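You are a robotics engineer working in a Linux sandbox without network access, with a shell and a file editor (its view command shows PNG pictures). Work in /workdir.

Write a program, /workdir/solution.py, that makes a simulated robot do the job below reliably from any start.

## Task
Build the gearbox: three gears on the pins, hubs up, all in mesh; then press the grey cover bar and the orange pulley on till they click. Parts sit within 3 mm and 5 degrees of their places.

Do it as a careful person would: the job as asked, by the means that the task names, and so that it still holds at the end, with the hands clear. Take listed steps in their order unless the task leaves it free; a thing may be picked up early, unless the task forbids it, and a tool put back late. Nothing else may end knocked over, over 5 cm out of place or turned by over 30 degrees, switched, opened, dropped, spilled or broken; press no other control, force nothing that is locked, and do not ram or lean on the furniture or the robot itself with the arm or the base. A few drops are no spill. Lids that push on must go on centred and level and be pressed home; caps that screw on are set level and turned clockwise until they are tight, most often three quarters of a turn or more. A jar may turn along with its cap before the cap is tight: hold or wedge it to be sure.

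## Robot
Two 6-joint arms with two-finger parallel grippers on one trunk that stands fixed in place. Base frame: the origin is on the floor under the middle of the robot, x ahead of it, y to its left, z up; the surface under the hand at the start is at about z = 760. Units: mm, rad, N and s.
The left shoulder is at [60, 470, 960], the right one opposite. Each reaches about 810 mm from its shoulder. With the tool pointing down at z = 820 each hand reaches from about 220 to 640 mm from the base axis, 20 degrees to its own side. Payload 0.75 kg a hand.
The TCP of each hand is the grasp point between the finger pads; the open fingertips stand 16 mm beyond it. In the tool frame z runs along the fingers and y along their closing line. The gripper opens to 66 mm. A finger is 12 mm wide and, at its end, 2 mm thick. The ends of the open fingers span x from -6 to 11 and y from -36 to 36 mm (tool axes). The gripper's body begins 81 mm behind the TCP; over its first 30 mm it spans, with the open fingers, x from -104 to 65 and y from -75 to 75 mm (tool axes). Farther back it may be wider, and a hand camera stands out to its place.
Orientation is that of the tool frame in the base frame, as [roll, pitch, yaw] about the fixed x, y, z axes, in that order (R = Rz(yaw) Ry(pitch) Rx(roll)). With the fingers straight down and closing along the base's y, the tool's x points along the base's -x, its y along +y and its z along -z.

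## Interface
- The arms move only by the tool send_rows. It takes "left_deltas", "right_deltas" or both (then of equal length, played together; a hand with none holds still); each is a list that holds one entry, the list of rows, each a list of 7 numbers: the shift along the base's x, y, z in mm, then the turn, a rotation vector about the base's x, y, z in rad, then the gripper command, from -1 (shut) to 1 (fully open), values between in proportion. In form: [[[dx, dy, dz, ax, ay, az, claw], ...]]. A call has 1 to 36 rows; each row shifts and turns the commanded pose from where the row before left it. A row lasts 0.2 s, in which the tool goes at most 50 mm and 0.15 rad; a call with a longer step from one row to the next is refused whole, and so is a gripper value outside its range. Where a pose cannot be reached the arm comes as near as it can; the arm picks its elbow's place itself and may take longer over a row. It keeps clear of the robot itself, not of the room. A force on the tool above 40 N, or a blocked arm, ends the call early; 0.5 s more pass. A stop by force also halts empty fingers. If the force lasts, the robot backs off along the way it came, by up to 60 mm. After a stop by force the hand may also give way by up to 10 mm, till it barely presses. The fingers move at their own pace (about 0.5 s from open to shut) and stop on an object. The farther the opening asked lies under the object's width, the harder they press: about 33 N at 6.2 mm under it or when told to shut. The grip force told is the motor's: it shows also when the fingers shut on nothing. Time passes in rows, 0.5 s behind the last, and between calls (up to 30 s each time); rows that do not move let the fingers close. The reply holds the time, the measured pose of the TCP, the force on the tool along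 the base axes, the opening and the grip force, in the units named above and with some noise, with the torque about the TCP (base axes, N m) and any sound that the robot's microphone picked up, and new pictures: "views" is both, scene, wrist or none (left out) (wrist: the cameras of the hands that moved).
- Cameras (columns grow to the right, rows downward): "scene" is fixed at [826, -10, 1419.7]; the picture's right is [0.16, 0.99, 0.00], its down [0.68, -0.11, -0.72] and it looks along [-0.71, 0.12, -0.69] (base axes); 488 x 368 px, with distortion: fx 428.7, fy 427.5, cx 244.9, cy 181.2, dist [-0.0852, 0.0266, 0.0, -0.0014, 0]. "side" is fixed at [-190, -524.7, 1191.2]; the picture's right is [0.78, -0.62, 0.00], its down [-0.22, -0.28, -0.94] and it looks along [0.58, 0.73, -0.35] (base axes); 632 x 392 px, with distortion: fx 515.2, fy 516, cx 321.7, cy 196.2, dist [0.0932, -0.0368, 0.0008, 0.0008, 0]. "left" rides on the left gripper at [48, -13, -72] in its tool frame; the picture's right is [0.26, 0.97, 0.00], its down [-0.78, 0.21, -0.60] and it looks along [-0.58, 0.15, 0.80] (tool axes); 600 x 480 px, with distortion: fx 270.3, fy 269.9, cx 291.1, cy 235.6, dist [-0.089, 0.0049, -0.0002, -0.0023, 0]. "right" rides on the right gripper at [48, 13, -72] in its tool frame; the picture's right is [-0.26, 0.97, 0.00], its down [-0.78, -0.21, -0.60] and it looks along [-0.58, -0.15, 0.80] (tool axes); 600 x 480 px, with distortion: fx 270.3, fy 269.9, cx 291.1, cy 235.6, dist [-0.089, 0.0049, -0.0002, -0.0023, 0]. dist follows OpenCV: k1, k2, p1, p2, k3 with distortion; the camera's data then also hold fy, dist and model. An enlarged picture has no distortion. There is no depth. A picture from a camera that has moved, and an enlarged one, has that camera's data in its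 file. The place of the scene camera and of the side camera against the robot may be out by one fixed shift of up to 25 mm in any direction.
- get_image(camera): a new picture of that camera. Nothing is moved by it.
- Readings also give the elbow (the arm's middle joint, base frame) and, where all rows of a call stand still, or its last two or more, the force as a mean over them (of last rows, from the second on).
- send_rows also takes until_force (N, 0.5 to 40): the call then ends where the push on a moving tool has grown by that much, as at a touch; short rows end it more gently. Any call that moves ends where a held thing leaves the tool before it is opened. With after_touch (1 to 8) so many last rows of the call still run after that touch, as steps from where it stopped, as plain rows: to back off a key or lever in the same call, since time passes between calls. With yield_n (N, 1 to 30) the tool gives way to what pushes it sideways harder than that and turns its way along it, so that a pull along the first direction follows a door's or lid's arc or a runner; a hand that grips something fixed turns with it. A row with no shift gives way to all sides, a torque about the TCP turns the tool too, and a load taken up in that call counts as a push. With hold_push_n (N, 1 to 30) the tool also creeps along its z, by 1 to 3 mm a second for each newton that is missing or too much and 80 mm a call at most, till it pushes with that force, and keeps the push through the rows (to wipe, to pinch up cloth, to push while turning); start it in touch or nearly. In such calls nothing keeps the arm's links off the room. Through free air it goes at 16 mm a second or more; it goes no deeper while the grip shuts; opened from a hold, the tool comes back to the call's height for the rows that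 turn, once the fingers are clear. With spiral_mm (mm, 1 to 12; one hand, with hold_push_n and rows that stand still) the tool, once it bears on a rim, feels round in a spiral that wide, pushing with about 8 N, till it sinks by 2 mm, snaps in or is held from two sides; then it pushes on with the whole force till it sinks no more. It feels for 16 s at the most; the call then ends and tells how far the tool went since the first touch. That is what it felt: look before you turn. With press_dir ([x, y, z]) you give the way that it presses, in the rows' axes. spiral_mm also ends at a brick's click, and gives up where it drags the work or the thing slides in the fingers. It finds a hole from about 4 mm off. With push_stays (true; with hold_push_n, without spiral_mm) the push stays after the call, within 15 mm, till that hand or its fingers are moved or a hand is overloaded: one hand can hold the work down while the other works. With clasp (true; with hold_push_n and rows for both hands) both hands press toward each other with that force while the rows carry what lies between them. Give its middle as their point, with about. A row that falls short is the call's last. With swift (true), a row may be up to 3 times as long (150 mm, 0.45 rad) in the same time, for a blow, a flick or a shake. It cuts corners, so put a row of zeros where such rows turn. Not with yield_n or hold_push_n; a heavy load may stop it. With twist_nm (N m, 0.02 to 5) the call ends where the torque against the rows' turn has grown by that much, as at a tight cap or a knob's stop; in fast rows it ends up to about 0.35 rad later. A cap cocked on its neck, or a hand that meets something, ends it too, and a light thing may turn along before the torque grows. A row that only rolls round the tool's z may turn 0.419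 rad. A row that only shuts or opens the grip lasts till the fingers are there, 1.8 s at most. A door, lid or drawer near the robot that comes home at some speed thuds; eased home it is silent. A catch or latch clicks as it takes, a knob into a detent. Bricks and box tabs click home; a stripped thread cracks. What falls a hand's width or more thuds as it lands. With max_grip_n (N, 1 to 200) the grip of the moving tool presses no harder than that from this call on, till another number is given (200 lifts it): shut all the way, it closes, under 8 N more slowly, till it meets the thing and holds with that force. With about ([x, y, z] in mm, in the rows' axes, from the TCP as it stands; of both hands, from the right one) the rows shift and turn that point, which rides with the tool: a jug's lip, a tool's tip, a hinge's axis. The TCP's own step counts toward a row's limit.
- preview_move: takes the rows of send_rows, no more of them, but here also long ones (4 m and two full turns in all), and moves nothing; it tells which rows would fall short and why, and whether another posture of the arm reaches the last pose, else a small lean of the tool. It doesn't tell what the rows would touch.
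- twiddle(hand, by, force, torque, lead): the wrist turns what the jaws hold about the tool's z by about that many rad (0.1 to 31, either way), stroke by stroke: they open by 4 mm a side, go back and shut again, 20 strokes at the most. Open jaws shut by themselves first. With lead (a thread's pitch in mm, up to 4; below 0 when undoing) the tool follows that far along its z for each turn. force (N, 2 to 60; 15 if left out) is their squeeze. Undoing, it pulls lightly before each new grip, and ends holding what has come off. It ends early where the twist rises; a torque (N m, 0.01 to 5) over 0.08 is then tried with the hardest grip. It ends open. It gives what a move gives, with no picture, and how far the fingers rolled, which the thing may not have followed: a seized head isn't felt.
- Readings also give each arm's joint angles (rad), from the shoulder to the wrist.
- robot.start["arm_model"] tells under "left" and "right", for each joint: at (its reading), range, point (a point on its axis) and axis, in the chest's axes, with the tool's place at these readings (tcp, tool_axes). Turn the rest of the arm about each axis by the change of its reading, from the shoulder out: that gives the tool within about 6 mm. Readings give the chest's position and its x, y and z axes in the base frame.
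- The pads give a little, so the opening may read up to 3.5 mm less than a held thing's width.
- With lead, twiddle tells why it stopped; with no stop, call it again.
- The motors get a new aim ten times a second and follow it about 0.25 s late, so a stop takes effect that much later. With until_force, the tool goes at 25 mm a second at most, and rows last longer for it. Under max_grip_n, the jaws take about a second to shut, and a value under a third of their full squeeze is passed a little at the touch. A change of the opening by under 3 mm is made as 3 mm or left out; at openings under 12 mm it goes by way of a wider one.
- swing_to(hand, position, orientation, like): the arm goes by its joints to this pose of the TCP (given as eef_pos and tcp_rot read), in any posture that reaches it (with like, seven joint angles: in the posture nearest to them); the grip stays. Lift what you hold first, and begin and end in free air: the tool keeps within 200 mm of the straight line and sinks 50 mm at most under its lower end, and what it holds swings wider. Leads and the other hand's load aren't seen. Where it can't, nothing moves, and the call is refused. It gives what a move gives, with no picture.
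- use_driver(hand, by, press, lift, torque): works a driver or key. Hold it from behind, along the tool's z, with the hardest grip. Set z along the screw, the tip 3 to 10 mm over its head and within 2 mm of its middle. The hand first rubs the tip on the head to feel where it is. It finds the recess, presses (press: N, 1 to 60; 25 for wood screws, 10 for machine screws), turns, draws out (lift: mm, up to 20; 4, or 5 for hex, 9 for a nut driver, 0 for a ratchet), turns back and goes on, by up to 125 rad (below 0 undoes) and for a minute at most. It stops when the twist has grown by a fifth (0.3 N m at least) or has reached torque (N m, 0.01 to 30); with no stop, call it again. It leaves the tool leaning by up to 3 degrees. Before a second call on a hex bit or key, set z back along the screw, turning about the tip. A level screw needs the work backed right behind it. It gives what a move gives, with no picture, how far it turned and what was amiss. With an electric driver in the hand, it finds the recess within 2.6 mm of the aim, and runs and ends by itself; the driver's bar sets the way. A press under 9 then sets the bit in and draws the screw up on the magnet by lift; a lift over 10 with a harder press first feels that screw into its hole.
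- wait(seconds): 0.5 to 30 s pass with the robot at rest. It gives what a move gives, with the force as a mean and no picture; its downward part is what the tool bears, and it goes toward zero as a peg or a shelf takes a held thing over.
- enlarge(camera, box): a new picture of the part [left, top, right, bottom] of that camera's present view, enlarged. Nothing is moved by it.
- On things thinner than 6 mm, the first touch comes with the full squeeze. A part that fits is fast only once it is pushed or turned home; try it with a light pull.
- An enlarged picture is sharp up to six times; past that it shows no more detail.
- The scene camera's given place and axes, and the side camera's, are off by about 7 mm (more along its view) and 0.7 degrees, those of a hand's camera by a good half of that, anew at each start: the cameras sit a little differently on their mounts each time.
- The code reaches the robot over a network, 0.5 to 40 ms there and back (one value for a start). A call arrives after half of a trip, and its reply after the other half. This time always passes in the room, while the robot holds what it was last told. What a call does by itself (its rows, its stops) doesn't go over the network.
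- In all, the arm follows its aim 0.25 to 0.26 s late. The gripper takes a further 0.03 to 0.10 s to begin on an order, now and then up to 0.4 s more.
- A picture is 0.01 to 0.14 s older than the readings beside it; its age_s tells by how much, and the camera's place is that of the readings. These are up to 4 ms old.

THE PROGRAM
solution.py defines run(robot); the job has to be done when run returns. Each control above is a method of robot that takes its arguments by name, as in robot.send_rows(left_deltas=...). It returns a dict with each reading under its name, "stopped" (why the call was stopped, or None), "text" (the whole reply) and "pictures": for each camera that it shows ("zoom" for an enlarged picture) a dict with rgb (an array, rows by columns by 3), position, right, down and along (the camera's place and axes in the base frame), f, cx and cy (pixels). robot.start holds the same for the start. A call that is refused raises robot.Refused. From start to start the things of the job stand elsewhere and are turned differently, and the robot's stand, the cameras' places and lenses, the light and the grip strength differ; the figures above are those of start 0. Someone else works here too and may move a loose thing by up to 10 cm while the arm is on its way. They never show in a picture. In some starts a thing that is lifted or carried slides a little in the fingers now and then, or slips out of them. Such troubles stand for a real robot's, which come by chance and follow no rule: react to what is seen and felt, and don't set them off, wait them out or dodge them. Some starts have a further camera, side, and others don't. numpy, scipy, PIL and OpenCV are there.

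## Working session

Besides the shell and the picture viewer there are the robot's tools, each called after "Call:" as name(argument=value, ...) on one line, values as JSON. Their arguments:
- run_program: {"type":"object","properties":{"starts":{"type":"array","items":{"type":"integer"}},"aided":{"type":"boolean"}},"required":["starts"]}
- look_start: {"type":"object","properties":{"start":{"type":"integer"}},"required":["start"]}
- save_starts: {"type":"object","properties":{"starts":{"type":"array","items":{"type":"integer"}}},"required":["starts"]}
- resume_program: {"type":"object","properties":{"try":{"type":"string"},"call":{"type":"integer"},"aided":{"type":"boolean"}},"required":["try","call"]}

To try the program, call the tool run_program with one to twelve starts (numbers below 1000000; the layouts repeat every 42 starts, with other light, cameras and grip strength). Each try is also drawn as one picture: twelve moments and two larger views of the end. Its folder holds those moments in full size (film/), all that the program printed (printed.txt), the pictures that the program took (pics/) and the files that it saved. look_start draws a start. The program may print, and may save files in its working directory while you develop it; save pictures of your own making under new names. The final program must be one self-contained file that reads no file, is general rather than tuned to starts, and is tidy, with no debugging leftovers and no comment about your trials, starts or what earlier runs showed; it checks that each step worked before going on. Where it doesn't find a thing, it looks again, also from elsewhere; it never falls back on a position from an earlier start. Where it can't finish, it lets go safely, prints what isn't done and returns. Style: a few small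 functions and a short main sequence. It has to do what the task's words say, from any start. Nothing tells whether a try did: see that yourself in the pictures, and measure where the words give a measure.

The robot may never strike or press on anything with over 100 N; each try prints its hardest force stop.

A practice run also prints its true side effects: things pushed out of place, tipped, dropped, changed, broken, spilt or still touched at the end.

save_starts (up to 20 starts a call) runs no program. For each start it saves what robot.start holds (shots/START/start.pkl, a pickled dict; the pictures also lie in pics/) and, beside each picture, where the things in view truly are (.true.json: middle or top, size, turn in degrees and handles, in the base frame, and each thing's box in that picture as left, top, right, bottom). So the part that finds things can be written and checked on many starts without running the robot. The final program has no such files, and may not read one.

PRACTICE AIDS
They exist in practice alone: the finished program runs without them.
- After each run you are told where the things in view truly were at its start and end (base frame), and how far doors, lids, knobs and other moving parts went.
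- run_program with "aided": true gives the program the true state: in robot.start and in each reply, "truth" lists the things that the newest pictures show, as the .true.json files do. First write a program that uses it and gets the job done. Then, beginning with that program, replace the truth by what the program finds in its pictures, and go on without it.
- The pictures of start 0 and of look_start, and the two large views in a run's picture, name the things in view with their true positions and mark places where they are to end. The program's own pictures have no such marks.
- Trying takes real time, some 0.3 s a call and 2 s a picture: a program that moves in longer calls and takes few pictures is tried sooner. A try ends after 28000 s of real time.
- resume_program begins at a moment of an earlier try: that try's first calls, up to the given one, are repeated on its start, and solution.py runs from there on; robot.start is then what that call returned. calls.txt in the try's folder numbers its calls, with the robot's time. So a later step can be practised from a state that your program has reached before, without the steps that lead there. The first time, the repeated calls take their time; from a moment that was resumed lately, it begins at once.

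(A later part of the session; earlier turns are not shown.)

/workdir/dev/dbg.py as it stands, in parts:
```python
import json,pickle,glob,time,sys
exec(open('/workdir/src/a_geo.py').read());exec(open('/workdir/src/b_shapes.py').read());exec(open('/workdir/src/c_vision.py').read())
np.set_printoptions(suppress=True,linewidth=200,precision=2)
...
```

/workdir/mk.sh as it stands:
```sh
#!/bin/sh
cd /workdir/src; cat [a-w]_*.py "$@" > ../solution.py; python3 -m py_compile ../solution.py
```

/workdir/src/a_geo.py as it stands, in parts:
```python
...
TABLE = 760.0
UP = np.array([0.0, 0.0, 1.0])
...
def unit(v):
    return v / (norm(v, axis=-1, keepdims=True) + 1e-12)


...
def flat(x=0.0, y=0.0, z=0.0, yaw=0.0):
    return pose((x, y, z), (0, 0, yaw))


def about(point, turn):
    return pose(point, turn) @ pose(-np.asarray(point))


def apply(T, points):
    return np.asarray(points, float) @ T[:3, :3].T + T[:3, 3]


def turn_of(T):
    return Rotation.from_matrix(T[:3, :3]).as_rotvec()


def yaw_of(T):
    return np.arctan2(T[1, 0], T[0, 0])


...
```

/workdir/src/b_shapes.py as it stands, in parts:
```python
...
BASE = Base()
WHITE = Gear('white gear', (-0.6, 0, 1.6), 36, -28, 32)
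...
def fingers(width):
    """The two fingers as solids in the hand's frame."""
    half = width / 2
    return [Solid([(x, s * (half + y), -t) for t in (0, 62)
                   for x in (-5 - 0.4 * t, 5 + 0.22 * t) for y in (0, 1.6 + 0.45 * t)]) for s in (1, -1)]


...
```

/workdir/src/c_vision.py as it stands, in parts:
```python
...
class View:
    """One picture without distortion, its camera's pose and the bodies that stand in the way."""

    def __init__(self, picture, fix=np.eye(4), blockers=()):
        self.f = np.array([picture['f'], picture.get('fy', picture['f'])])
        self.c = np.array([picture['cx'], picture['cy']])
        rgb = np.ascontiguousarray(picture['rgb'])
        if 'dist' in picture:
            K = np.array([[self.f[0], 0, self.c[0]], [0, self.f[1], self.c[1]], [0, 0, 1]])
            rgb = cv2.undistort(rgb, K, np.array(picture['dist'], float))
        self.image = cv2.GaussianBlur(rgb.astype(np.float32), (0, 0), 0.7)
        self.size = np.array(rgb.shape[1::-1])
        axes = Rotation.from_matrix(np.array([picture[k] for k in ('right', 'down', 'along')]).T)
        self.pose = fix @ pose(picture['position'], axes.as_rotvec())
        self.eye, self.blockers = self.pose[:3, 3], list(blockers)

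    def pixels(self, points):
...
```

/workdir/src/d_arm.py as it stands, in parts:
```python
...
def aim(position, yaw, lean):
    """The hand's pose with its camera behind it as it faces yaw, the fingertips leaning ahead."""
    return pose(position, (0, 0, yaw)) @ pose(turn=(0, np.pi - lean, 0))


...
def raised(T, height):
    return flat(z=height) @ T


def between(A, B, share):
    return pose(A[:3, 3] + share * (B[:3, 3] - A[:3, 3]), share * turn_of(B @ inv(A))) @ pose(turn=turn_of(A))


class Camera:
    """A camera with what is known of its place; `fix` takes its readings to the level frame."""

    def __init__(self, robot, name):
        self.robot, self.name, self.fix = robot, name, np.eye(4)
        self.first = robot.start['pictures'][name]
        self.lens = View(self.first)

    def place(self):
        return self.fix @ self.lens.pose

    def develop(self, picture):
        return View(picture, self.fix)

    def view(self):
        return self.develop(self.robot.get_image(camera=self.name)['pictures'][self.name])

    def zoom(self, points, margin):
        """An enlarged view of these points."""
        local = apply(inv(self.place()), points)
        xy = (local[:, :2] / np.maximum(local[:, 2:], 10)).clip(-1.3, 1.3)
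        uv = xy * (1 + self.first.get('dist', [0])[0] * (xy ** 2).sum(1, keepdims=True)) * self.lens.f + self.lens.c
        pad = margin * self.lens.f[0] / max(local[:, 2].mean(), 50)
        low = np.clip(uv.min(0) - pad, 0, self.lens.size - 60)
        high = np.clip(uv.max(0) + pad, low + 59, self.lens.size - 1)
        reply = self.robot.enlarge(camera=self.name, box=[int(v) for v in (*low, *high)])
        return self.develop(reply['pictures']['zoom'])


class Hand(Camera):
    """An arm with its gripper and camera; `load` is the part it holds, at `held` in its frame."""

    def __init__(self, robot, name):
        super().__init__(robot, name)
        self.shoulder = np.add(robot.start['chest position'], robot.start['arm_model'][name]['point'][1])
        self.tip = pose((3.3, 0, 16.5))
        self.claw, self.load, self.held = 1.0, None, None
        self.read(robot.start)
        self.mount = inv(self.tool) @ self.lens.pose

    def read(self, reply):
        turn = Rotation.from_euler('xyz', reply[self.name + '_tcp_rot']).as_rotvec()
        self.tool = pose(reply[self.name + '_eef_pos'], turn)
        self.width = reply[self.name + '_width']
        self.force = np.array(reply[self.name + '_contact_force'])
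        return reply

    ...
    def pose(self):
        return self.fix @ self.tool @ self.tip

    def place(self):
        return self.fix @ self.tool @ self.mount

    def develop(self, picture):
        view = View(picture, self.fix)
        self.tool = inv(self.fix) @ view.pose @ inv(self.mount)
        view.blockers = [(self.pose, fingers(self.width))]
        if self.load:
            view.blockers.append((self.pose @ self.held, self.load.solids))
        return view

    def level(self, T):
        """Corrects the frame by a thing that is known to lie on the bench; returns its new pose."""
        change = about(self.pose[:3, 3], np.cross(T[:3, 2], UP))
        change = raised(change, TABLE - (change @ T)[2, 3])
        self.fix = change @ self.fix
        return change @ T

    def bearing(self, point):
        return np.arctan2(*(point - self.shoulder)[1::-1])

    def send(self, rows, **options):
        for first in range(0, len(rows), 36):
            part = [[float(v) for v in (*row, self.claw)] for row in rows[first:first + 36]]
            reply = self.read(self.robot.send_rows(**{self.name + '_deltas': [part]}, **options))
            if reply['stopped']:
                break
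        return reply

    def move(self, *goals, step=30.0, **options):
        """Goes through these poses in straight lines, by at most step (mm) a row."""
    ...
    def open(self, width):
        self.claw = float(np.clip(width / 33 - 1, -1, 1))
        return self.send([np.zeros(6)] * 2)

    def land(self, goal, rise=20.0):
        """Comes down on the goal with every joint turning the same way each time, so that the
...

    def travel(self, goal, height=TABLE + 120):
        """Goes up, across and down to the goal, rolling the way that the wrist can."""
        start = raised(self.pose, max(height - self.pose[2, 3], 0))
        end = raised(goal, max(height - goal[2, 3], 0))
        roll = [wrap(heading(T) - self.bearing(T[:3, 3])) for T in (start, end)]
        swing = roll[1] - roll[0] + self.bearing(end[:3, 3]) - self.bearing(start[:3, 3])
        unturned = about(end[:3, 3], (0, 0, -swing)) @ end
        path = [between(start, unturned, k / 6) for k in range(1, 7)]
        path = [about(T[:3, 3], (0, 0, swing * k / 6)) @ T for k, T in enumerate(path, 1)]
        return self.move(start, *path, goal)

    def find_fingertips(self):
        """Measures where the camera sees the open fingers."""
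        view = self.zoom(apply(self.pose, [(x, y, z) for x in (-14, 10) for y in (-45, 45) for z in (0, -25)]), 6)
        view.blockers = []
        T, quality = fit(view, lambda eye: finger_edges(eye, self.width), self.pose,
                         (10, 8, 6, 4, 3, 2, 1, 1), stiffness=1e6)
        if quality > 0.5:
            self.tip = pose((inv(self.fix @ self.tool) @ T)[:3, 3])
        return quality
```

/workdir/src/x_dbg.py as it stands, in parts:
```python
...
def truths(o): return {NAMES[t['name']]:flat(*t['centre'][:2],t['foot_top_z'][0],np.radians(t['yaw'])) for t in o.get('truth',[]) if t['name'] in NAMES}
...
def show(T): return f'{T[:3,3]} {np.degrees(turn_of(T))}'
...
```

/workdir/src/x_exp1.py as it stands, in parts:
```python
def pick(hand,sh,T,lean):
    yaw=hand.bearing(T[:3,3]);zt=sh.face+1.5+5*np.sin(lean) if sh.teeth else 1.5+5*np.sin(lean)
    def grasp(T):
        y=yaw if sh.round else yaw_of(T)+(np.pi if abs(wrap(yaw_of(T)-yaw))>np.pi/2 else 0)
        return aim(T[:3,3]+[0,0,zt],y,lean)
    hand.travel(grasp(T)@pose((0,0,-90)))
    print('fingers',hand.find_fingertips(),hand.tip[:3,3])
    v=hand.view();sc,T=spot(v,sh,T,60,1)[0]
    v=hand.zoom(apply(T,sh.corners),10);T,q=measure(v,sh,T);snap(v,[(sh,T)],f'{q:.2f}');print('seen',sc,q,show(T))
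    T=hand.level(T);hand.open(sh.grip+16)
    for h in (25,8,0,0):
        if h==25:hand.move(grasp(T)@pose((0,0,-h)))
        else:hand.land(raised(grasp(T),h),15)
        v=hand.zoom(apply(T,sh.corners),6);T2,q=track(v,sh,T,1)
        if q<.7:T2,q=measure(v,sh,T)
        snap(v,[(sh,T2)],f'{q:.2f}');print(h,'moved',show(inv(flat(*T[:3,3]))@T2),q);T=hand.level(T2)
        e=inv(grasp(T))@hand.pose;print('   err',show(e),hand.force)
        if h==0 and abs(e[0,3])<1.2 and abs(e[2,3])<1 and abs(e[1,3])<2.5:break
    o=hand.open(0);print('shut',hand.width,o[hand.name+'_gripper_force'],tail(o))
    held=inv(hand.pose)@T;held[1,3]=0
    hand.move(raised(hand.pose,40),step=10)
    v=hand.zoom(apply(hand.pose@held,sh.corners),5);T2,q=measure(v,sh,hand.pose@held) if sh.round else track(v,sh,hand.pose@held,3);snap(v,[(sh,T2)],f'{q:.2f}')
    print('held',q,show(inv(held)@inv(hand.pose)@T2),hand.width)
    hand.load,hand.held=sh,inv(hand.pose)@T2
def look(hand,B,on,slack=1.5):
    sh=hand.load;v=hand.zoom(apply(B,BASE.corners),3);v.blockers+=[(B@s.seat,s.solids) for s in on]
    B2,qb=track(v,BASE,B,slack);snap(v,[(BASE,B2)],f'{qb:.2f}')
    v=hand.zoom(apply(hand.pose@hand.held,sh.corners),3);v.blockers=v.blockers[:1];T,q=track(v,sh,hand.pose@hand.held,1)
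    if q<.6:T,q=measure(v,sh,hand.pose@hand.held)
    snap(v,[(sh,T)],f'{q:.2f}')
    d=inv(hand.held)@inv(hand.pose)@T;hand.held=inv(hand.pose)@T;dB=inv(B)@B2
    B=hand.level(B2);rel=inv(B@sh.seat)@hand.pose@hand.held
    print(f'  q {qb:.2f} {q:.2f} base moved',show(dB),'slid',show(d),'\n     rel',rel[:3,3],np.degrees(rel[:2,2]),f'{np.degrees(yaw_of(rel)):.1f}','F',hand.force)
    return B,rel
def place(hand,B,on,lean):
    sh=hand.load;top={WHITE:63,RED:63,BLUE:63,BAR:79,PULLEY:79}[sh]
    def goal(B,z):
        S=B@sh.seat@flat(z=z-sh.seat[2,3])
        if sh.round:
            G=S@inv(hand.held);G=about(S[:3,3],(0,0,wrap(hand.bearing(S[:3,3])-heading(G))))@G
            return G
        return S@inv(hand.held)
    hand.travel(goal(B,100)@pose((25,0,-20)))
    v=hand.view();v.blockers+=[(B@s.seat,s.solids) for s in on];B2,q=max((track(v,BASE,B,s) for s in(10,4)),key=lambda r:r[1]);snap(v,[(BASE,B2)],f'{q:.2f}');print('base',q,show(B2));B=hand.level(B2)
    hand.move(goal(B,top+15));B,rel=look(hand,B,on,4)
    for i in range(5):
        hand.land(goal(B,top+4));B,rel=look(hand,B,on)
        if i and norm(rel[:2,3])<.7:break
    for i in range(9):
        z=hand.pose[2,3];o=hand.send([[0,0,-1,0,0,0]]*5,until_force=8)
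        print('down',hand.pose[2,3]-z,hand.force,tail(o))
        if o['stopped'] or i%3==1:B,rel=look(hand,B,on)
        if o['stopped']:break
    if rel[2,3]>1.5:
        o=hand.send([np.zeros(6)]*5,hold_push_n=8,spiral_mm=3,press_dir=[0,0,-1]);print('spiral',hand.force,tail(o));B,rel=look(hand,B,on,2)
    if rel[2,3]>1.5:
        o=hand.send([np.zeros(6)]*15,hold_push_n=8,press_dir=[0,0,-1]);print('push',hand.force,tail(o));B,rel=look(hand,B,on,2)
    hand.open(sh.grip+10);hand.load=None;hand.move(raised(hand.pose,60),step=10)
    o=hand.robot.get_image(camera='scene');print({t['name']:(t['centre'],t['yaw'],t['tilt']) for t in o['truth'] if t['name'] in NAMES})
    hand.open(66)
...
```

```bash
cd /workdir; python3 - <<'E'
s=open('src/d_arm.py').read()
s=s.replace("""    def view(self):
        return self.develop(self.robot.get_image(camera=self.name)['pictures'][self.name])
""","""    def view(self):
        return self.develop(self.robot.get_image(camera=self.name)['pictures'][self.name])
""")
s=s.replace("""    def level(self, T):""","""    def view(self):
        picture = self.read(self.robot.wait(seconds=1.0)) and self.robot.get_image(camera=self.name)
        print('keys',[k for k in picture if 'pos' in k])
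        picture = picture['pictures'][self.name]
        print('mount',self.mount[:3,3],(inv(self.tool) @ View(picture).pose)[:3,3])
        return self.develop(picture)

    def level(self, T):""")
open('src/d_arm.py','w').write(s)
s=open('src/x_exp1.py').read()
s=s[:s.index("    for i in range(5):\n        hand.land(goal(B,top+4))")]
s=s.replace("""    print(f'  q {qb:.2f} {q:.2f} base moved',show(dB),'slid',show(d),'\\n     rel',rel[:3,3],np.degrees(rel[:2,2]),f'{np.degrees(yaw_of(rel)):.1f}','F',hand.force)""","""    print(f'  q {qb:.2f} {q:.2f} dB',dB[:3,3],'slid',d[:3,3],'rel',rad(hand,B,rel),np.degrees(rel[:2,2]),'F',hand.force)""")
s=s.replace("def look(","def rad(hand,B,rel):return flat(yaw=yaw_of(B)-hand.bearing(B[:3,3]))[:3,:3]@rel[:3,3]\ndef look(")
s+='''    for i in range(14):
        hand.land(goal(B,top+4));B,rel=look(hand,B,on)
        def now():return inv(B@sh.seat)@hand.pose@hand.held
        for k in range(8):
            h=now()[2,3]+sh.seat[2,3]-64
            o=hand.send([[0,0,-.6,0,0,0]]*3);print('   down',rad(hand,B,now()),f'{hand.force[2]:.1f}')
            if hand.force[2]>4.5 or now()[2,3]+sh.seat[2,3]<60:break
        B,rel=look(hand,B,on)
        for k in range(14):
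            r=now()
            if r[2,3]+sh.seat[2,3]<61.5:print('IN',k);break
            d=-B[:3,:2]@unit(r[:2,3])*.7;d[2]=np.clip((hand.force[2]-5)*.2,-.6,.6)
            o=hand.send([np.r_[d,0,0,0]]);print('   sweep',rad(hand,B,now()),f'{hand.force[2]:.1f}')
        else:print('OUT');B,rel=look(hand,B,on)
        hand.move(raised(hand.pose,20),step=5)
def run(robot):
    L,R=Hand(robot,'left'),Hand(robot,'right');tr=truths(robot.start)
    L.travel(aim((260,350,980),-.5,0))
    pick(R,WHITE,tr[WHITE],.1);place(R,tr[BASE],[],.1)
'''
open('src/x_exp3.py','w').write(s)
E
./mk.sh x_dbg.py x_exp3.py
```

```text
(no output)
```

Call:
run_program(starts=[0], aided=true)

```text
start 0: the program ran to its end; ended at 362 s after 439 calls; force stops 0; side effects: gear small is still touched; picture: runs/012_start0/film.png
truly, at the start (base frame, mm): gearbox base middle [349.0, 6.0, 794.0], turned -108.0 degrees; white gear middle [283.0, -140.0, 768.0], turned 37.0 degrees; red gear middle [411.0, 170.0, 768.0], turned 39.0 degrees; blue gear middle [408.0, 276.0, 776.0], turned 179.0 degrees; cover bar middle [255.0, 77.0, 764.0], turned -92.0 degrees; pulley middle [433.0, -122.0, 766.0], turned 89.0 degrees; green practice board middle [495.0, 15.0, 774.0], turned -90.0 degrees; steel board holder middle [495.0, 15.0, 767.0], turned -90.0 degrees; soldering iron middle [561.0, -105.0, 799.0], turned -90.0 degrees; soldering iron rest middle [560.0, -90.0, 783.0], turned -90.0 degrees; tester contact spring middle [521.0, 232.0, 785.0], slid to -0.0 (shut 0.0, open 2.0); first bay contact spring middle [576.0, 80.0, 791.0], slid to -0.0 (shut 0.0, open 2.0); test button middle [526.0, 188.0, 780.0], slid to -0.0 (shut 0.0, open 2.0); yellow battery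 tester middle [545.0, 205.0, 774.0], turned -94.0 degrees; white battery charger middle [620.0, 65.0, 777.0], turned -88.0 degrees; yellow bell button middle [552.0, 373.0, 779.0], slid to -0.0 (shut 0.0, open 2.0)
truly, at the end (base frame, mm): gearbox base middle [349.0, 6.0, 794.0], turned -108.0 degrees; white gear middle [356.0, 25.0, 833.0], turned 39.0 degrees; red gear middle [411.0, 170.0, 768.0], turned 39.0 degrees; blue gear middle [408.0, 276.0, 776.0], turned 179.0 degrees; cover bar middle [255.0, 77.0, 764.0], turned -92.0 degrees; pulley middle [433.0, -122.0, 766.0], turned 89.0 degrees; green practice board middle [495.0, 15.0, 774.0], turned -90.0 degrees; steel board holder middle [495.0, 15.0, 767.0], turned -90.0 degrees; first bay contact spring middle [576.0, 80.0, 791.0], slid to -0.0 (shut 0.0, open 2.0); test button middle [526.0, 188.0, 780.0], slid to -0.0 (shut 0.0, open 2.0); soldering iron rest middle [560.0, -90.0, 783.0], turned -90.0 degrees; soldering iron middle [561.0, -105.0, 799.0], turned -90.0 degrees; tester contact spring middle [521.0, 232.0, 785.0], slid to -0.0 (shut 0.0, open 2.0); yellow battery tester middle [545.0, 205.0, 774.0], turned -94.0 degrees; white battery charger middle [620.0, 65.0, 777.0], turned -88.0 degrees; yellow bell button middle [552.0, 373.0, 779.0], slid to -0.0 (shut 0.0, open 2.0)
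truly, parts that move: tester contact spring slides from 0 (shut) to 2 (open) mm: -0 at the start, -0 to -0 on the way, -0 at the end; first bay contact spring slides from 0 (shut) to 2 (open) mm: -0 at the start, -0 to -0 on the way, -0 at the end; test button slides from 0 (shut) to 2 (open) mm: -0 at the start, -0 to -0 on the way, -0 at the end; yellow bell button slides from 0 (shut) to 2 (open) mm: -0 at the start, -0 to -0 on the way, -0 at the end; servo dial turns from 0 (shut) to 180 (open) degrees: 0 at the start, 0 to 0 on the way, 0 at the end; motor switch slides from 0 (shut) to 12 (open) mm: 0 at the start, 0 to 0 on the way, 0 at the end
eep [ 4.32 -3.81 32.57] 2.3
   sweep [ 4.18 -3.82 32.56] 2.5
   sweep [ 4.18 -3.87 32.44] 4.5
   sweep [ 4.04 -3.84 32.44] 2.8
   sweep [ 3.88 -3.58 32.34] 3.9
   sweep [ 3.28 -3.37 32.33] 3.6
   sweep [ 3.1  -3.17 32.31] 4.7
OUT
  q 0.73 0.66 dB [-0.05 -0.26 -0.09] slid [-0.07 -0.   -0.03] rel [ 3.16 -4.01 32.28] [ 2.42 -0.81] F [ 7.7 10.8  4.7]
  q 0.75 0.59 dB [-0.18  0.19  0.09] slid [ 0.22 -0.    0.24] rel [ 7.64  3.22 57.23] [ 4.27 -1.79] F [2.  2.4 2.4]
   down [ 6.95  3.87 55.74] 2.3
   down [ 7.06  3.92 54.44] 3.0
   down [ 6.87  3.74 51.04] 1.9
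   down [ 6.65  3.85 48.45] 1.2
   down [ 6.22  3.7  45.17] 0.0
   down [ 6.67  3.6  44.67] 1.4
   down [ 7.62  3.64 43.56] 1.0
   down [ 7.47  3.52 42.26] 1.9
  q 0.78 0.66 dB [-0.23  0.19  0.19] slid [-0.1  -0.01 -0.16] rel [ 7.72  3.19 41.92] [ 3.23 -1.45] F [-0.3 -0.9  1.9]
   sweep [ 6.52  3.61 39.85] 1.8
   sweep [ 5.92  3.59 38.55] 2.6
   sweep [ 5.17  3.69 36.24] 0.9
   sweep [ 4.67  3.57 34.73] 1.1
   sweep [ 3.74  3.47 32.54] 1.9
   sweep [ 3.83  3.39 32.43] 3.6
   sweep [ 3.75  3.42 32.51] 3.0
   sweep [ 3.67  3.36 32.51] 3.0
   sweep [ 3.26  3.44 32.4 ] 2.7
   sweep [ 2.99  3.37 32.39] 2.9
   sweep [ 2.99  3.37 32.39] 3.3
   sweep [ 2.63  3.1  32.27] 2.9
   sweep [ 2.59  3.05 32.26] 4.3
   sweep [ 1.43  2.43 32.44] 3.6
OUT
  q 0.79 0.63 dB [ 0.16 -0.15 -0.02] slid [-0.12  0.02 -0.  ] rel [ 1.83  2.03 32.25] [ 2.99 -1.06] F [ 5.9 12.   3.6]
  q 0.75 0.63 dB [ 0.33  0.02 -0.31] slid [ 0.01 -0.02 -0.13] rel [ 9.63 -2.42 57.25] [ 1.48 -0.15] F [-0.5  0.7  2.4]
   down [ 8.47 -1.77 54.4 ] 0.3
   down [ 9.06 -1.8  54.09] 2.4
   down [ 8.45 -2.05 51.9 ] 1.2
   down [ 8.18 -2.23 48.02] 0.3
   down [ 8.36 -2.19 45.31] 2.1
   down [ 9.19 -2.42 44.81] 1.7
   down [ 9.25 -2.5  44.51] 2.8
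   down [ 7.95 -2.39 41.1 ] 1.4
  q 0.76 0.65 dB [-0.45 -0.28  0.35] slid [-0.08  0.03  0.02] rel [ 8.14 -3.02 40.36] [0.94 0.09] F [-1.9 -3.1  1.4]
   sweep [ 7.13 -2.76 38.98] 1.0
   sweep [ 6.42 -2.62 37.08] 1.4
   sweep [ 4.81 -2.93 33.27] 0.7
   sweep [ 4.47 -2.92 32.17] 3.3
   sweep [ 4.51 -2.92 32.16] 3.6
   sweep [ 4.35 -2.94 32.14] 2.7
   sweep [ 4.21 -2.91 32.14] 1.2
   sweep [ 4.07 -2.93 32.11] 3.4
   sweep [ 3.98 -2.98 32.21] 3.4
   sweep [ 3.75 -2.92 32.2 ] 3.7
   sweep [ 3.75 -2.92 32.2 ] 3.4
   sweep [ 2.15 -3.07 32.18] 3.0
   sweep [ 2.01 -3.04 32.18] 2.0
   sweep [ 1.97 -3.11 32.17] 3.8
OUT
  q 0.71 0.62 dB [ 0.23 -0.09 -0.34] slid [-0.02 -0.03 -0.04] rel [ 2.43 -3.46 32.13] [1.18 0.01] F [ 7.9 10.2  3.8]
```

```bash
cd /workdir; cat runs/012_start0/printed.txt | sed 's/  */ /g; s/\[ /[/g; s/ \]/]/g' | awk '/^ (down|sweep)/{sub(/^ down/,"d");sub(/^ sweep/,"s");printf "%s ",$0;next}{print ""; print}' | grep -v '^$' | cut -c1-600
```

```text
fingers 0.9772727272727273 [7.8 -0.49 13.86]
keys []
mount [48. 13.43 -72.78] [47.25 12.85 -72.55]
seen 0.7285272479057312 1.0 [280.86 -150.68 760.45] [-0.64 0.9 42.43]
25 moved [1.99 0.15 -0.08] [-0.06 -0.07 42.26] 1.0
 err [-0.29 0.92 -26.29] [-0.21 -0.09 -0.36] [1.3 1.6 2.1]
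8 moved [0.29 -0.29 -0.05] [-0.05 0.04 42.21] 0.9946236559139785
 err [0.77 2.23 -8.02] [-0.03 0.09 -0.28] [-0.2 0.8 1.5]
0 moved [0.28 0.22 0.08] [-0.05 -0.02 42.19] 0.9881656804733728
 err [0.45 -0.28 -0.19] [0.02 -0.02 -0.05] [-0.7 -0.4 1.9]
shut 11.9 32.6 stopped=None | 
held 0.9038461538461539 [-0.4 -0.13 0.39] [0.03 0.12 0.06] 11.9
keys []
mount [48. 13.43 -72.78] [47.55 12.88 -72.76]
base 0.6379310344827587 [349.16 -2.74 761.4] [-0.1 0.53 -104.82]
 q 0.75 0.62 dB [-0.91 1.76 0.53] slid [-0.25 0.03 0.34] rel [-0.21 3.01 47.22] [0.33 -0.24] F [-5.9 -11.6 -0.9]
 q 0.73 0.65 dB [0. 0.23 0.1] slid [0.05 0.01 -0.06] rel [5.35 3.21 41.7] [0.78 0.07] F [-0.3 1.1 2.3]
d [4.8 3.71 38.35] 1.5 d [3.09 3.35 35.04] 2.1 d [2.73 3.42 32.14] 2.5 d [2.77 3.42 32.13] 3.3 d [4.05 3.36 32.23] 7.5 
 q 0.73 0.63 dB [0.27 0.19 0.3] slid [-0.04 0. 0.08] rel [4.39 2.96 32.04] [0.95 -0.06] F [1.6 3.3 7.5]
s [4.09 3.76 32.11] 7.3 s [4.15 3.76 32.1] 6.1 s [4.15 3.76 32.2] 6.4 s [4.1 3.71 32.19] 5.5 s [3.56 3.68 32.16] 5.1 s [3.03 3.58 32.15] 5.0 s [2.68 3.5 32.15] 5.3 s [2.57 3.52 32.15] 4.0 s [2.39 3.28 32.14] 6.0 s [2.3 3.23 32.14] 5.0 s [2.22 3.17 32.14] 5.4 s [1.91 3.09 32.13] 6.0 s [1.38 3. 32.12] 5.1 s [0.93 2.73 32.12] 5.0 
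OUT
 q 0.76 0.63 dB [-0.02 -0.19 -0.46] slid [-0.03 -0.02 0.03] rel [1.46 1.88 32.23] [1.2 -0.1] F [5.3 12.4 5.]
 q 0.76 0.61 dB [1.26 -0.22 -0.24] slid [0.22 0.07 0.33] rel [10.17 -4.85 55.82] [3.82 -1.21] F [1.4 2. 1.9]
d [8.34 -4.17 51.64] 1.9 d [7.13 -3.98 47.44] 1.7 d [7.78 -3.97 47.04] 2.8 d [7.8 -4.11 46.13] 1.8 d [8.45 -4.1 45.93] 1.6 d [8.48 -3.97 45.13] 2.9 d [8.79 -4.17 43.43] 2.3 d [7.12 -4.17 39.42] 2.8 
 q 0.71 0.62 dB [-0.34 0.27 0.15] slid [-0.12 -0.02 -0.2] rel [7.34 -4.57 38.73] [2.42 -0.71] F [1.9 3.8 2.8]
s [6.52 -3.8 38.72] 2.1 s [6.44 -3.85 38.52] 1.8 s [6.39 -4. 37.13] 1.3 s [5.54 -3.96 34.42] 1.1 s [4.59 -3.97 32.62] 4.3 s [4.54 -4.03 32.61] 4.0 s [4.58 -4.03 32.6] 3.7 s [4.5 -4. 32.58] 3.1 s [3.91 -3.92 32.66] 4.1 s [3.77 -3.88 32.66] 3.5 s [3.77 -3.92 32.66] 4.7 s [3.72 -3.84 32.66] 3.5 s [3.62 -3.8 32.64] 3.9 s [3.46 -3.55 32.44] 3.6 
OUT
 q 0.77 0.65 dB [-0.03 -0.18 0.08] slid [-0.01 -0.01 -0.06] rel [3.71 -4.45 32.15] [2.29 -0.71] F [8. 10. 3.6]
 q 0.73 0.60 dB [0.07 0.08 -0.25] slid [0.21 0.03 0.22] rel [7.91 4.19 57.52] [4.1 -1.45] F [0.5 2. 2.8]
d [7.89 4.78 56.14] 2.9 d [7.67 4.62 54.64] 2.1 d [6.66 4.69 50.93] 1.5 d [6.92 4.57 49.43] 2.3 d [7.19 4.44 47.63] 2.2 d [7.46 4.46 47.32] 2.5 d [6.9 4.36 44.33] 2.8 d [6.7 4.1 41.44] 2.8 
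 q 0.77 0.63 dB [-0.31 -0.06 0.49] slid [-0.25 0.01 -0.] rel [6.49 3.87 40.71] [2.86 -1.09] F [-1.7 -3.8 2.8]
s [5.73 4.37 39.06] 1.5 s [4.29 4.17 36.25] 1.3 s [3.22 4.35 34.34] 0.8 s [3.25 4.09 34.34] 0.1 s [2.7 3.63 32.55] 2.3 s [2.88 3.59 32.44] 3.2 s [2.86 3.53 32.52] 2.7 s [2.86 3.53 32.42] 2.6 s [2.85 3.47 32.5] 3.8 s [2.77 3.42 32.5] 3.5 s [2.28 3.1 32.29] 3.1 s [2.2 3.05 32.29] 2.9 s [2.14 2.99 32.28] 3.5 s [1.68 2.67 32.46] 4.0 
OUT
 q 0.73 0.67 dB [0.13 0.05 -0.19] slid [-0.01 -0.04 -0.18] rel [2.1 2.23 32.28] [2.58 -0.92] F [5.5 12.6 4.]
 q 0.79 0.64 dB [0.27 -0.08 -0.21] slid [0.03 -0.01 -0.13] rel [8.74 -2.4 56.51] [1.85 -0.19] F [0.4 2.4 2.6]
d [7.5 -1.97 53.95] 1.9 d [7.51 -1.97 53.65] 2.1 d [8.29 -2. 52.55] 1.8 d [8.24 -1.92 50.06] 2.1 d [7.79 -2.26 46.36] 1.8 d [7.94 -2.29 45.86] 2.3 d [7.91 -2.22 44.36] 2.2 d [7.98 -2.22 42.95] 1.9 
 q 0.74 0.65 dB [0.05 0.07 0.28] slid [-0.01 -0.01 -0.02] rel [8.06 -2.79 42.42] [1.75 -0.23] F [0.9 2.7 1.9]
s [7.65 -2.13 42.39] 2.0 s [5.44 -2.23 37.57] 2.1 s [5.42 -2.26 37.28] 1.6 s [3.77 -2.34 33.97] 0.4 s [3.07 -2.32 32.07] 3.1 s [3.17 -2.27 32.06] 1.9 s [3.22 -2.36 32.06] 2.6 s [3.21 -2.34 32.03] 3.8 s [3.21 -2.34 32.03] 5.6 s [3.23 -2.34 32.03] 3.4 s [2.28 -2.34 32.11] 3.2 s [2.19 -2.29 32.1] 4.0 s [2.19 -2.29 32.1] 3.1 s [2.09 -2.26 32.09] 3.6 
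OUT
 q 0.75 0.66 dB [-0.05 -0.09 -0.26] slid [-0.03 -0.01 0.04] rel [2.33 -3.12 32.12] [1.71 -0.23] F [7.8 9.4 3.6]
 q 0.74 0.65 dB [-0.01 0.09 -0.11] slid [0.19 0.05 0.26] rel [8.3 4.93 57.6] [4. -1.69] F [1.8 1.5 2.5]
d [7.1 5.17 54.51] 2.6 d [6.16 5.38 51.5] 1.3 d [6.77 5.25 51.29] 3.5 d [7.29 5.2 50.31] 2.4 d [7.86 5.16 48.91] 3.0 d [6.78 5.17 46.1] 2.0 d [7.11 4.97 44.79] 1.6 d [6.56 5. 40.51] 1.4 
 q 0.77 0.65 dB [-0.57 0.01 0.49] slid [-0.14 -0.01 -0.07] rel [6.24 4.43 39.68] [2.73 -1.25] F [-3.2 -2.6 1.4]
s [6.07 4.92 39.04] 2.0 s [4.48 5.09 35.34] 0.9 s [4.01 4.55 34.63] 1.4 s [3.04 4.75 32.32] 3.2 s [3.13 4.65 32.31] 3.6 s [3.09 4.58 32.3] 3.4 s [3.11 4.58 32.3] 4.8 s [3.11 4.58 32.3] 3.6 s [3.07 4.54 32.29] 3.9 s [3.06 4.54 32.39] 3.0 s [3.06 4.54 32.39] 2.5 s [3.07 4.39 32.38] 4.2 s [2.83 4.08 32.26] 3.0 s [2.75 4.04 32.26] 3.4 
OUT
 q 0.80 0.63 dB [0.08 0.27 -0.2] slid [-0. -0.02 -0.1] rel [3.29 3.57 32.17] [2.61 -1.08] F [5.7 11.6 3.4]
 q 0.76 0.63 dB [0.43 -0.32 -0.35] slid [-0.08 -0. 0.03] rel [9.14 -4.41 56.27] [1.98 -0.16] F [0.2 1.8 2.6]
d [7.62 -3.91 53.12] 2.5 d [7.5 -3.88 51.82] 2.8 d [6.94 -3.91 49.11] 2.6 d [7.23 -4.11 48.41] 3.6 d [7.37 -4.07 46.6] 2.9 d [6.84 -4.26 43.92] 1.8 d [7.95 -3.98 43.61] 2.5 d [7.42 -4.23 41.6] 1.7 
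 q 0.77 0.66 dB [-0.16 0.13 0.06] slid [0.05 -0.01 -0.09] rel [7.97 -4.6 40.8] [1.8 -0.19] F [1.3 2.7 1.7]
s [6.49 -3.88 38.87] 1.7 s [6.35 -3.85 38.67] 1.8 s [4.14 -3.96 33.66] 0.6 s [4.05 -3.88 33.47] 0.9 s [3.85 -3.9 32.67] 1.8 s [4.03 -3.95 32.56] 4.0 s [4.03 -3.95 32.56] 4.4 s [4.09 -3.97 32.54] 3.6 s [3.99 -3.92 32.53] 4.5 s [3.95 -3.97 32.52] 3.7 s [3.62 -3.84 32.51] 3.4 s [3.01 -3.62 32.5] 3.2 s [2.48 -3.5 32.49] 4.0 s [1.18 -3.25 32.46] 3.8 
OUT
 q 0.75 0.68 dB [-0.1 -0.21 0.15] slid [-0.09 0.01 0.12] rel [1.53 -3.99 32.19] [1.98 -0.24] F [7.8 10.1 3.8]
 q 0.73 0.68 dB [0.32 0.31 0.08] slid [0.05 -0.02 -0.11] rel [8.13 4.9 58.99] [2.48 -0.86] F [0.5 3.2 2.9]
d [8.07 5.73 56.59] 2.9 d [7.72 5.48 52.9] 2.3 d [8.16 5.61 51.7] 2.2 d [7.03 5.52 45.54] -0.7 d [7.81 5.28 43.12] 2.4 d [7.95 5.24 42.93] 1.3 d [8.41 5.03 42.02] 2.0 d [8.49 4.94 40.62] 2.1 
 q 0.78 0.67 dB [-0.4 0.24 0.] slid [-0.09 0.02 0.14] rel [8.24 4.72 40.52] [2.27 -1.02] F [1.2 3.2 2.1]
s [6.5 5.34 38.46] 0.7 s [6.56 5.26 38.27] 2.2 s [6.97 5.24 37.97] 1.6 s [5.47 5.25 35.06] 0.6 s [4.9 4.86 33.16] 1.3 s [4.38 4.98 32.74] 3.3 s [4.36 4.93 32.82] 3.4 s [4.17 4.91 32.81] 3.3 s [3.63 4.52 32.49] 3.1 s [3.35 4.36 32.49] 1.3 s [3.21 4.25 32.48] 3.5 s [3.21 4.25 32.48] 3.9 s [3.21 4.11 32.57] 4.5 s [2.94 4.01 32.66] 3.7 
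OUT
 q 0.74 0.65 dB [0.11 -0.22 0.09] slid [0.1 -0.02 -0.16] rel [3.68 3.09 32.18] [2.43 -0.98] F [4.5 11.2 3.7]
 q 0.79 0.60 dB [0.47 -0.31 -0.2] slid [-0.04 0. 0.04] rel [9.01 -4.34 54.77] [1.72 -0.37] F [0.7 2.8 1.6]
d [6.26 -3.85 49.07] 1.5 d [5.88 -3.85 48.27] 1.2 d [6.42 -3.89 47.97] 0.7 d [7.04 -3.88 47.97] 1.4 d [7.93 -3.85 47.07] 1.8 d [8.51 -3.9 46.56] 2.3 d [8.72 -3.8 44.46] 2.1 d [8.45 -3.88 43.35] 3.0 
 q 0.80 0.63 dB [-0.06 0.19 0.1] slid [-0.08 0.03 0.01] rel [8.67 -4.35 43.18] [1.89 -0.29] F [1.1 0.7 3.]
s [7.49 -3.67 41.71] 1.9 s [5.72 -3.72 37.5] 1.2 s [5.49 -3.75 35.91] 1.6 s [4.9 -3.99 35.01] 0.6 s [3.8 -3.75 32.6] 0.6 s [3.76 -3.66 32.39] 3.1 s [3.71 -3.77 32.26] 3.7 s [3.65 -3.68 32.36] 3.2 s [3.59 -3.78 32.35] 3.4 s [3.54 -3.69 32.35] 2.5 s [3.49 -3.74 32.24] 4.1 s [3.4 -3.71 32.23] 4.2 s [3.4 -3.71 32.33] 2.6 s [2.31 -3.46 32.3] 3.4 
OUT
 q 0.75 0.66 dB [-0.23 -0.21 -0.13] slid [0.15 -0.03 -0.11] rel [2.78 -4.29 32.05] [1.88 -0.6] F [7.8 10.3 3.4]
 q 0.73 0.68 dB [-0.09 0.09 0.09] slid [-0.15 0.01 0.05] rel [7.1 3.15 55.21] [1.88 -0.09] F [1. 1.7 2.9]
d [5.85 3.45 51.64] 2.2 d [6.25 3.44 51.34] 1.5 d [6.41 3.4 50.44] 2.5 d [6.53 3.45 48.14] 2.5 d [6.78 3.33 46.24] 3.0 d [5.14 3.24 42.24] 2.6 d [5.09 3.27 39.83] 1.7 d [4.93 3.3 38.93] 2.3 
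 q 0.74 0.62 dB [-0.03 -0.02 0.22] slid [0.04 -0.01 0.02] rel [5.08 2.91 38.73] [1.71 -0.42] F [-1.7 -2.6 2.3]
s [4.58 3.44 37.78] 2.2 s [4.5 3.37 37.58] 1.5 s [2.82 3.72 34.26] 2.2 s [1.62 3.1 32.16] 1.3 s [1.62 3.1 32.16] 0.6 s [1.72 3.01 32.15] 2.1 s [2.15 2.91 32.06] 4.4 s [2.22 2.87 32.04] 4.7 s [2.24 2.91 32.04] 5.0 s [2.21 2.86 32.12] 3.9 s [1.94 2.77 32.11] 4.3 s [1.96 2.77 32.1] 3.3 s [1.52 2.73 32.29] 4.1 s [1.18 2.5 32.29] 4.7 
OUT
 q 0.74 0.62 dB [0.21 -0.12 -0.3] slid [0.07 0.01 -0.01] rel [1.45 1.82 32.07] [2.25 -0.67] F [4.7 12.4 4.7]
 q 0.75 0.62 dB [0.01 0.12 0.06] slid [-0.02 -0.01 0.03] rel [8.91 0.31 55.87] [1.91 -0.67] F [0.8 2.4 2.7]
d [7.17 0.32 53.33] 2.2 d [7.3 -1.15 51.74] 3.1 d [7.14 -1.04 50.03] 1.6 d [8.09 -1.1 49.33] 2.3 d [8.24 -1.5 46.14] 2.2 d [7.71 -1.47 45.35] 2.4 d [6.75 -1.63 41.44] 1.2 d [6.91 -1.67 41.24] 0.8 
 q 0.78 0.65 dB [-0.15 0.24 0.01] slid [0.02 -0. -0.02] rel [7.1 -2.05 40.73] [1.59 -0.71] F [-2.1 -2.3 0.8]
s [6.67 -1.49 40.9] 0.9 s [6.36 -1.49 38.29] 1.6 s [6.18 -1.46 38.2] 2.3 s [3.54 -1.6 32.58] 0.3 s [3.92 -1.66 32.26] 3.8 s [3.9 -1.71 32.24] 3.6 s [3.24 -1.69 32.31] 2.9 s [3.01 -1.71 32.31] 1.4 s [2.09 -1.93 32.29] 2.6 s [1.87 -1.95 32.29] 3.1 s [1.63 -1.89 32.28] 3.3 s [1.63 -1.89 32.28] 3.2 s [1.26 -1.46 31.96] 3.6 s [1.21 -1.49 31.95] 4.0 
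OUT
 q 0.75 0.66 dB [-0. -0.31 -0.24] slid [0.02 -0.01 -0.03] rel [1.75 -2.34 32.19] [2.19 -0.9] F [7.4 10.2 4.]
 q 0.76 0.60 dB [0.14 0.35 0.12] slid [-0.01 0.02 0.01] rel [8.47 3.92 56.74] [2.38 -0.35] F [1.3 2.7 1.3]
d [8.18 4.57 55.62] 1.8 d [8.67 4.47 53.72] 3.1 d [8.22 4.06 51.22] 2.2 d [8.63 4.03 50.92] 1.3 d [7.05 3.98 47.02] 1.2 d [6.5 4.18 44.5] 0.6 d [7.36 4.07 44.4] 1.6 d [7.2 4.18 42.5] 1.3 
 q 0.79 0.63 dB [-0.24 0.01 0.11] slid [-0.06 0.01 0.09] rel [7.27 3.39 42.1] [2.34 -0.41] F [1.5 2.9 1.3]
s [6.83 4.14 41.97] 2.6 s [6.67 3.95 41.98] 2.1 s [6.63 4.11 41.06] 2.7 s [6.5 4.06 40.87] 1.5 s [4.46 3.7 36.36] 0.7 s [2.58 3.59 32.45] 2.6 s [2.63 3.51 32.45] 2.0 s [2.95 3.44 32.35] 4.7 s [3.03 3.44 32.33] 4.0 s [3.01 3.38 32.41] 3.3 s [2.11 3.29 32.4] 2.6 s [1.99 3.18 32.39] 4.5 s [1.9 3.16 32.38] 3.4 s [1.73 3.05 32.38] 3.8 
OUT
 q 0.76 0.66 dB [-0.15 -0.38 0.2] slid [0.04 -0.01 -0.05] rel [2.08 2.41 32.09] [2.45 -0.68] F [6.3 13. 3.8]
 q 0.77 0.56 dB [0.68 0.02 -0.43] slid [0.17 0.04 0.29] rel [9.39 -4.85 57.22] [3.67 -1.12] F [0.2 0.3 2.8]
d [8.76 -4.31 54.68] 2.9 d [8.89 -4.49 53.38] 1.9 d [8.48 -4.19 49.78] 1.8 d [7.93 -4.57 47.38] 1.6 d [7.62 -4.43 44.97] 1.6 d [7.55 -4.26 44.27] 2.0 d [8.12 -4.31 43.76] 2.2 d [8.36 -4.65 42.27] 2.7 
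 q 0.78 0.61 dB [-0.27 0.18 0.24] slid [-0.06 -0.03 -0.2] rel [8.57 -4.86 41.87] [2.81 -0.99] F [0.4 2. 2.7]
s [6.6 -4.39 39.01] 1.5 s [6.39 -4.41 38.61] 1.7 s [6.12 -4.36 36.81] 1.8 s [5.22 -3.87 34.4] 1.1 s [4.36 -3.84 32.59] 2.6 s [4.32 -3.81 32.47] 3.1 s [4.32 -3.81 32.57] 2.8 s [4.32 -3.81 32.57] 2.3 s [4.18 -3.82 32.56] 2.5 s [4.18 -3.87 32.44] 4.5 s [4.04 -3.84 32.44] 2.8 s [3.88 -3.58 32.34] 3.9 s [3.28 -3.37 32.33] 3.6 s [3.1 -3.17 32.31] 4.7 
OUT
 q 0.73 0.66 dB [-0.05 -0.26 -0.09] slid [-0.07 -0. -0.03] rel [3.16 -4.01 32.28] [2.42 -0.81] F [7.7 10.8 4.7]
 q 0.75 0.59 dB [-0.18 0.19 0.09] slid [0.22 -0. 0.24] rel [7.64 3.22 57.23] [4.27 -1.79] F [2. 2.4 2.4]
d [6.95 3.87 55.74] 2.3 d [7.06 3.92 54.44] 3.0 d [6.87 3.74 51.04] 1.9 d [6.65 3.85 48.45] 1.2 d [6.22 3.7 45.17] 0.0 d [6.67 3.6 44.67] 1.4 d [7.62 3.64 43.56] 1.0 d [7.47 3.52 42.26] 1.9 
 q 0.78 0.66 dB [-0.23 0.19 0.19] slid [-0.1 -0.01 -0.16] rel [7.72 3.19 41.92] [3.23 -1.45] F [-0.3 -0.9 1.9]
s [6.52 3.61 39.85] 1.8 s [5.92 3.59 38.55] 2.6 s [5.17 3.69 36.24] 0.9 s [4.67 3.57 34.73] 1.1 s [3.74 3.47 32.54] 1.9 s [3.83 3.39 32.43] 3.6 s [3.75 3.42 32.51] 3.0 s [3.67 3.36 32.51] 3.0 s [3.26 3.44 32.4] 2.7 s [2.99 3.37 32.39] 2.9 s [2.99 3.37 32.39] 3.3 s [2.63 3.1 32.27] 2.9 s [2.59 3.05 32.26] 4.3 s [1.43 2.43 32.44] 3.6 
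OUT
 q 0.79 0.63 dB [0.16 -0.15 -0.02] slid [-0.12 0.02 -0.] rel [1.83 2.03 32.25] [2.99 -1.06] F [5.9 12. 3.6]
 q 0.75 0.63 dB [0.33 0.02 -0.31] slid [0.01 -0.02 -0.13] rel [9.63 -2.42 57.25] [1.48 -0.15] F [-0.5 0.7 2.4]
d [8.47 -1.77 54.4] 0.3 d [9.06 -1.8 54.09] 2.4 d [8.45 -2.05 51.9] 1.2 d [8.18 -2.23 48.02] 0.3 d [8.36 -2.19 45.31] 2.1 d [9.19 -2.42 44.81] 1.7 d [9.25 -2.5 44.51] 2.8 d [7.95 -2.39 41.1] 1.4 
 q 0.76 0.65 dB [-0.45 -0.28 0.35] slid [-0.08 0.03 0.02] rel [8.14 -3.02 40.36] [0.94 0.09] F [-1.9 -3.1 1.4]
s [7.13 -2.76 38.98] 1.0 s [6.42 -2.62 37.08] 1.4 s [4.81 -2.93 33.27] 0.7 s [4.47 -2.92 32.17] 3.3 s [4.51 -2.92 32.16] 3.6 s [4.35 -2.94 32.14] 2.7 s [4.21 -2.91 32.14] 1.2 s [4.07 -2.93 32.11] 3.4 s [3.98 -2.98 32.21] 3.4 s [3.75 -2.92 32.2] 3.7 s [3.75 -2.92 32.2] 3.4 s [2.15 -3.07 32.18] 3.0 s [2.01 -3.04 32.18] 2.0 s [1.97 -3.11 32.17] 3.8 
OUT
 q 0.71 0.62 dB [0.23 -0.09 -0.34] slid [-0.02 -0.03 -0.04] rel [2.43 -3.46 32.13] [1.18 0.01] F [7.9 10.2 3.8]
```

```bash
cd /workdir; python3 - <<'E'
s=open('src/d_arm.py').read()
s=s[:s.index('class Camera:')]+'''class Camera:
    """A camera that stands fixed."""

    def __init__(self, robot, name):
        self.robot, self.name = robot, name
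        self.first = robot.start['pictures'][name]
        self.lens = View(self.first)

    def place(self):
        return self.lens.pose

    def develop(self, picture):
        return View(picture)

    def view(self):
        return self.develop(self.robot.get_image(camera=self.name)['pictures'][self.name])

    def zoom(self, points, margin):
        """An enlarged view of these points."""
        local = apply(inv(self.place()), points)
        xy = (local[:, :2] / np.maximum(local[:, 2:], 10)).clip(-1.3, 1.3)
        uv = xy * (1 + self.first.get('dist', [0])[0] * (xy ** 2).sum(1, keepdims=True)) * self.lens.f + self.lens.c
        pad = margin * self.lens.f[0] / max(local[:, 2].mean(), 50)
        low = np.clip(uv.min(0) - pad, 0, self.lens.size - 60)
        high = np.clip(uv.max(0) + pad, low + 59, self.lens.size - 1)
        reply = self.robot.enlarge(camera=self.name, box=[int(v) for v in (*low, *high)])
        return self.develop(reply['pictures']['zoom'])


class Hand(Camera):
    """An arm with its gripper and camera.

    The readings are out by `skew` and `rise`, which the pictures reveal. The soft joints come to
    rest off their command by `slack`. `load` is the part that is held, at `held` in the hand's frame.
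    """

    def __init__(self, robot, name):
        super().__init__(robot, name)
        self.shoulder = np.add(robot.start['chest position'], robot.start['arm_model'][name]['point'][1])
        self.tip = pose((3.3, 0, 16.5))
        self.skew, self.rise, self.slack = np.zeros(3), 0.0, np.zeros(6)
        self.claw, self.load, self.held = 1.0, None, None
        self.read(robot.start)
        self.command = self.tool
        self.mount = inv(self.tool) @ self.lens.pose

    def read(self, reply):
        turn = Rotation.from_euler('xyz', reply[self.name + '_tcp_rot']).as_rotvec()
        self.tool = pose(reply[self.name + '_eef_pos'], turn)
        self.width = reply[self.name + '_width']
        self.force = np.array(reply[self.name + '_contact_force'])
        return reply

    @property
    def pose(self):
        return nudged(self.tool @ self.tip, (0, 0, self.rise, *self.skew))

    def place(self):
        return self.pose @ inv(self.tip) @ self.mount

    def develop(self, picture):
        view = View(picture)
        self.tool = view.pose @ inv(self.mount)
        view.pose = self.place()
        view.blockers = [(self.pose, fingers(self.width))]
        if self.load:
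            view.blockers.append((self.pose @ self.held, self.load.solids))
        return view

    def level(self, T):
        """Corrects the readings by a thing that is known to lie on the bench; returns its new pose."""
        seen = inv(self.pose) @ T
        self.skew += np.cross(T[:3, 2], UP)
        self.rise += TABLE - (self.pose @ seen)[2, 3]
        return self.pose @ seen

    def bearing(self, point):
        return np.arctan2(*(point - self.shoulder)[1::-1])

    def command_for(self, goal):
        return nudged(goal, self.slack - (0, 0, self.rise, *self.skew)) @ inv(self.tip)

    def send(self, rows, **options):
        for first in range(0, len(rows), 36):
            part = [[float(v) for v in (*row, self.claw)] for row in rows[first:first + 36]]
            reply = self.read(self.robot.send_rows(**{self.name + '_deltas': [part]}, **options))
            if reply['stopped'] or 'out of reach' in reply['text']:
                self.command = self.command_for(self.pose)
                break
        return reply

    def move(self, *goals, step=30.0, **options):
        """Goes through these poses in straight lines, by at most step (mm) a row."""
        rows = []
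        for goal in map(self.command_for, goals):
            change = difference(self.command, goal)
            count = int(max(norm(change[:3]) / step, norm(change[3:]) / 0.12)) + 1
            rows += [change / count] * count
            self.command = goal
        return self.send(rows, **options)

    def open(self, width):
        self.claw = float(np.clip(width / 33 - 1, -1, 1))
        return self.send([np.zeros(6)] * 2)

    def learn(self, goal, gain=1.0):
        """Takes in how far the hand has come to rest from the goal that it was sent to."""
        self.slack += gain * difference(self.pose, goal)

    def land(self, goal, height=20.0, rows=5):
        """Comes down on the goal with every joint turning the same way each time, so that the
        joints' friction leaves the same offset and a correction carries over."""
        over = raised(goal, height)
        ahead = self.bearing(goal[:3, 3])
        aside = about(self.shoulder, (0, 0, 0.025)) @ over
        aside = about(apply(aside, (0, 0, -216)), 0.03 * np.array([np.cos(ahead), np.sin(ahead), -1])) @ aside
        return self.move(over, over, aside, aside, over, over,
                         *[raised(goal, height * k / rows) for k in range(rows - 1, -1, -1)])

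'''+s[s.index('    def travel('):]
s=s.replace("self.tip = pose((inv(self.fix @ self.tool) @ T)[:3, 3])","self.tip = self.tip @ pose((inv(self.pose) @ T)[:3, 3])")
s=s.replace('''def between(A, B, share):
    return pose(A[:3, 3] + share * (B[:3, 3] - A[:3, 3]), share * turn_of(B @ inv(A))) @ pose(turn=turn_of(A))
''','''def difference(A, B):
    """The shift and the turn that take A to B."""
    return np.r_[B[:3, 3] - A[:3, 3], turn_of(B @ inv(A))]


def nudged(T, change):
    return pose(change[:3]) @ about(T[:3, 3], change[3:]) @ T
''').replace("between(start, unturned, k / 6)","nudged(start, difference(start, unturned) * k / 6)")
open('src/d_arm.py','w').write(s)
s=open('src/c_vision.py').read()
s=s.replace("def __init__(self, picture, fix=np.eye(4), blockers=()):","def __init__(self, picture):").replace("self.pose = fix @ pose(","self.pose = pose(").replace("""        self.eye, self.blockers = self.pose[:3, 3], list(blockers)
""","""        self.blockers = []

    @property
    def eye(self):
        return self.pose[:3, 3]
""")
open('src/c_vision.py','w').write(s)
s=open('src/x_exp3.py').read()
s=s.replace("e=inv(grasp(T))@hand.pose;","hand.learn(G,1 if h else .6);e=inv(grasp(T))@hand.pose;").replace("if h==25:hand.move(grasp(T)@pose((0,0,-h)))\n        else:hand.land(raised(grasp(T),h),15)","G=raised(grasp(T),h);hand.land(G,15)")
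s=s.replace("    print(f'  q {qb","    if 0:print(f'  q {qb").replace("hand.move(raised(hand.pose,40),step=10)","hand.move(raised(G,40),step=10)")
s=s[:s.index("    for i in range(14):\n        hand.land")]+'''    for i in range(3):
        G=goal(B,69);hand.land(G);B,rel=look(hand,B,on);hand.learn(G,1/max(i,1));print('hover',rad(hand,B,rel),np.degrees(rel[:2,2]))
    for rows in(3,8,20):
      for i in range(10):
        G=goal(B,60.5);hand.land(G,26,rows);B,rel=look(hand,B,on);z=rel[2,3]+32
        print(rows,'IN ' if z<62.5 else 'out',rad(hand,B,rel),np.degrees(rel[:2,2]),hand.force)
        hand.slack[:2]+=.3*difference(hand.pose,goal(B,60.5))[:2];hand.slack[3:]+=.3*difference(hand.pose,goal(B,60.5))[3:]
'''+s[s.index("def run("):]
open('src/x_exp3.py','w').write(s)
E
./mk.sh x_dbg.py x_exp3.py
```

```text
(no output)
```

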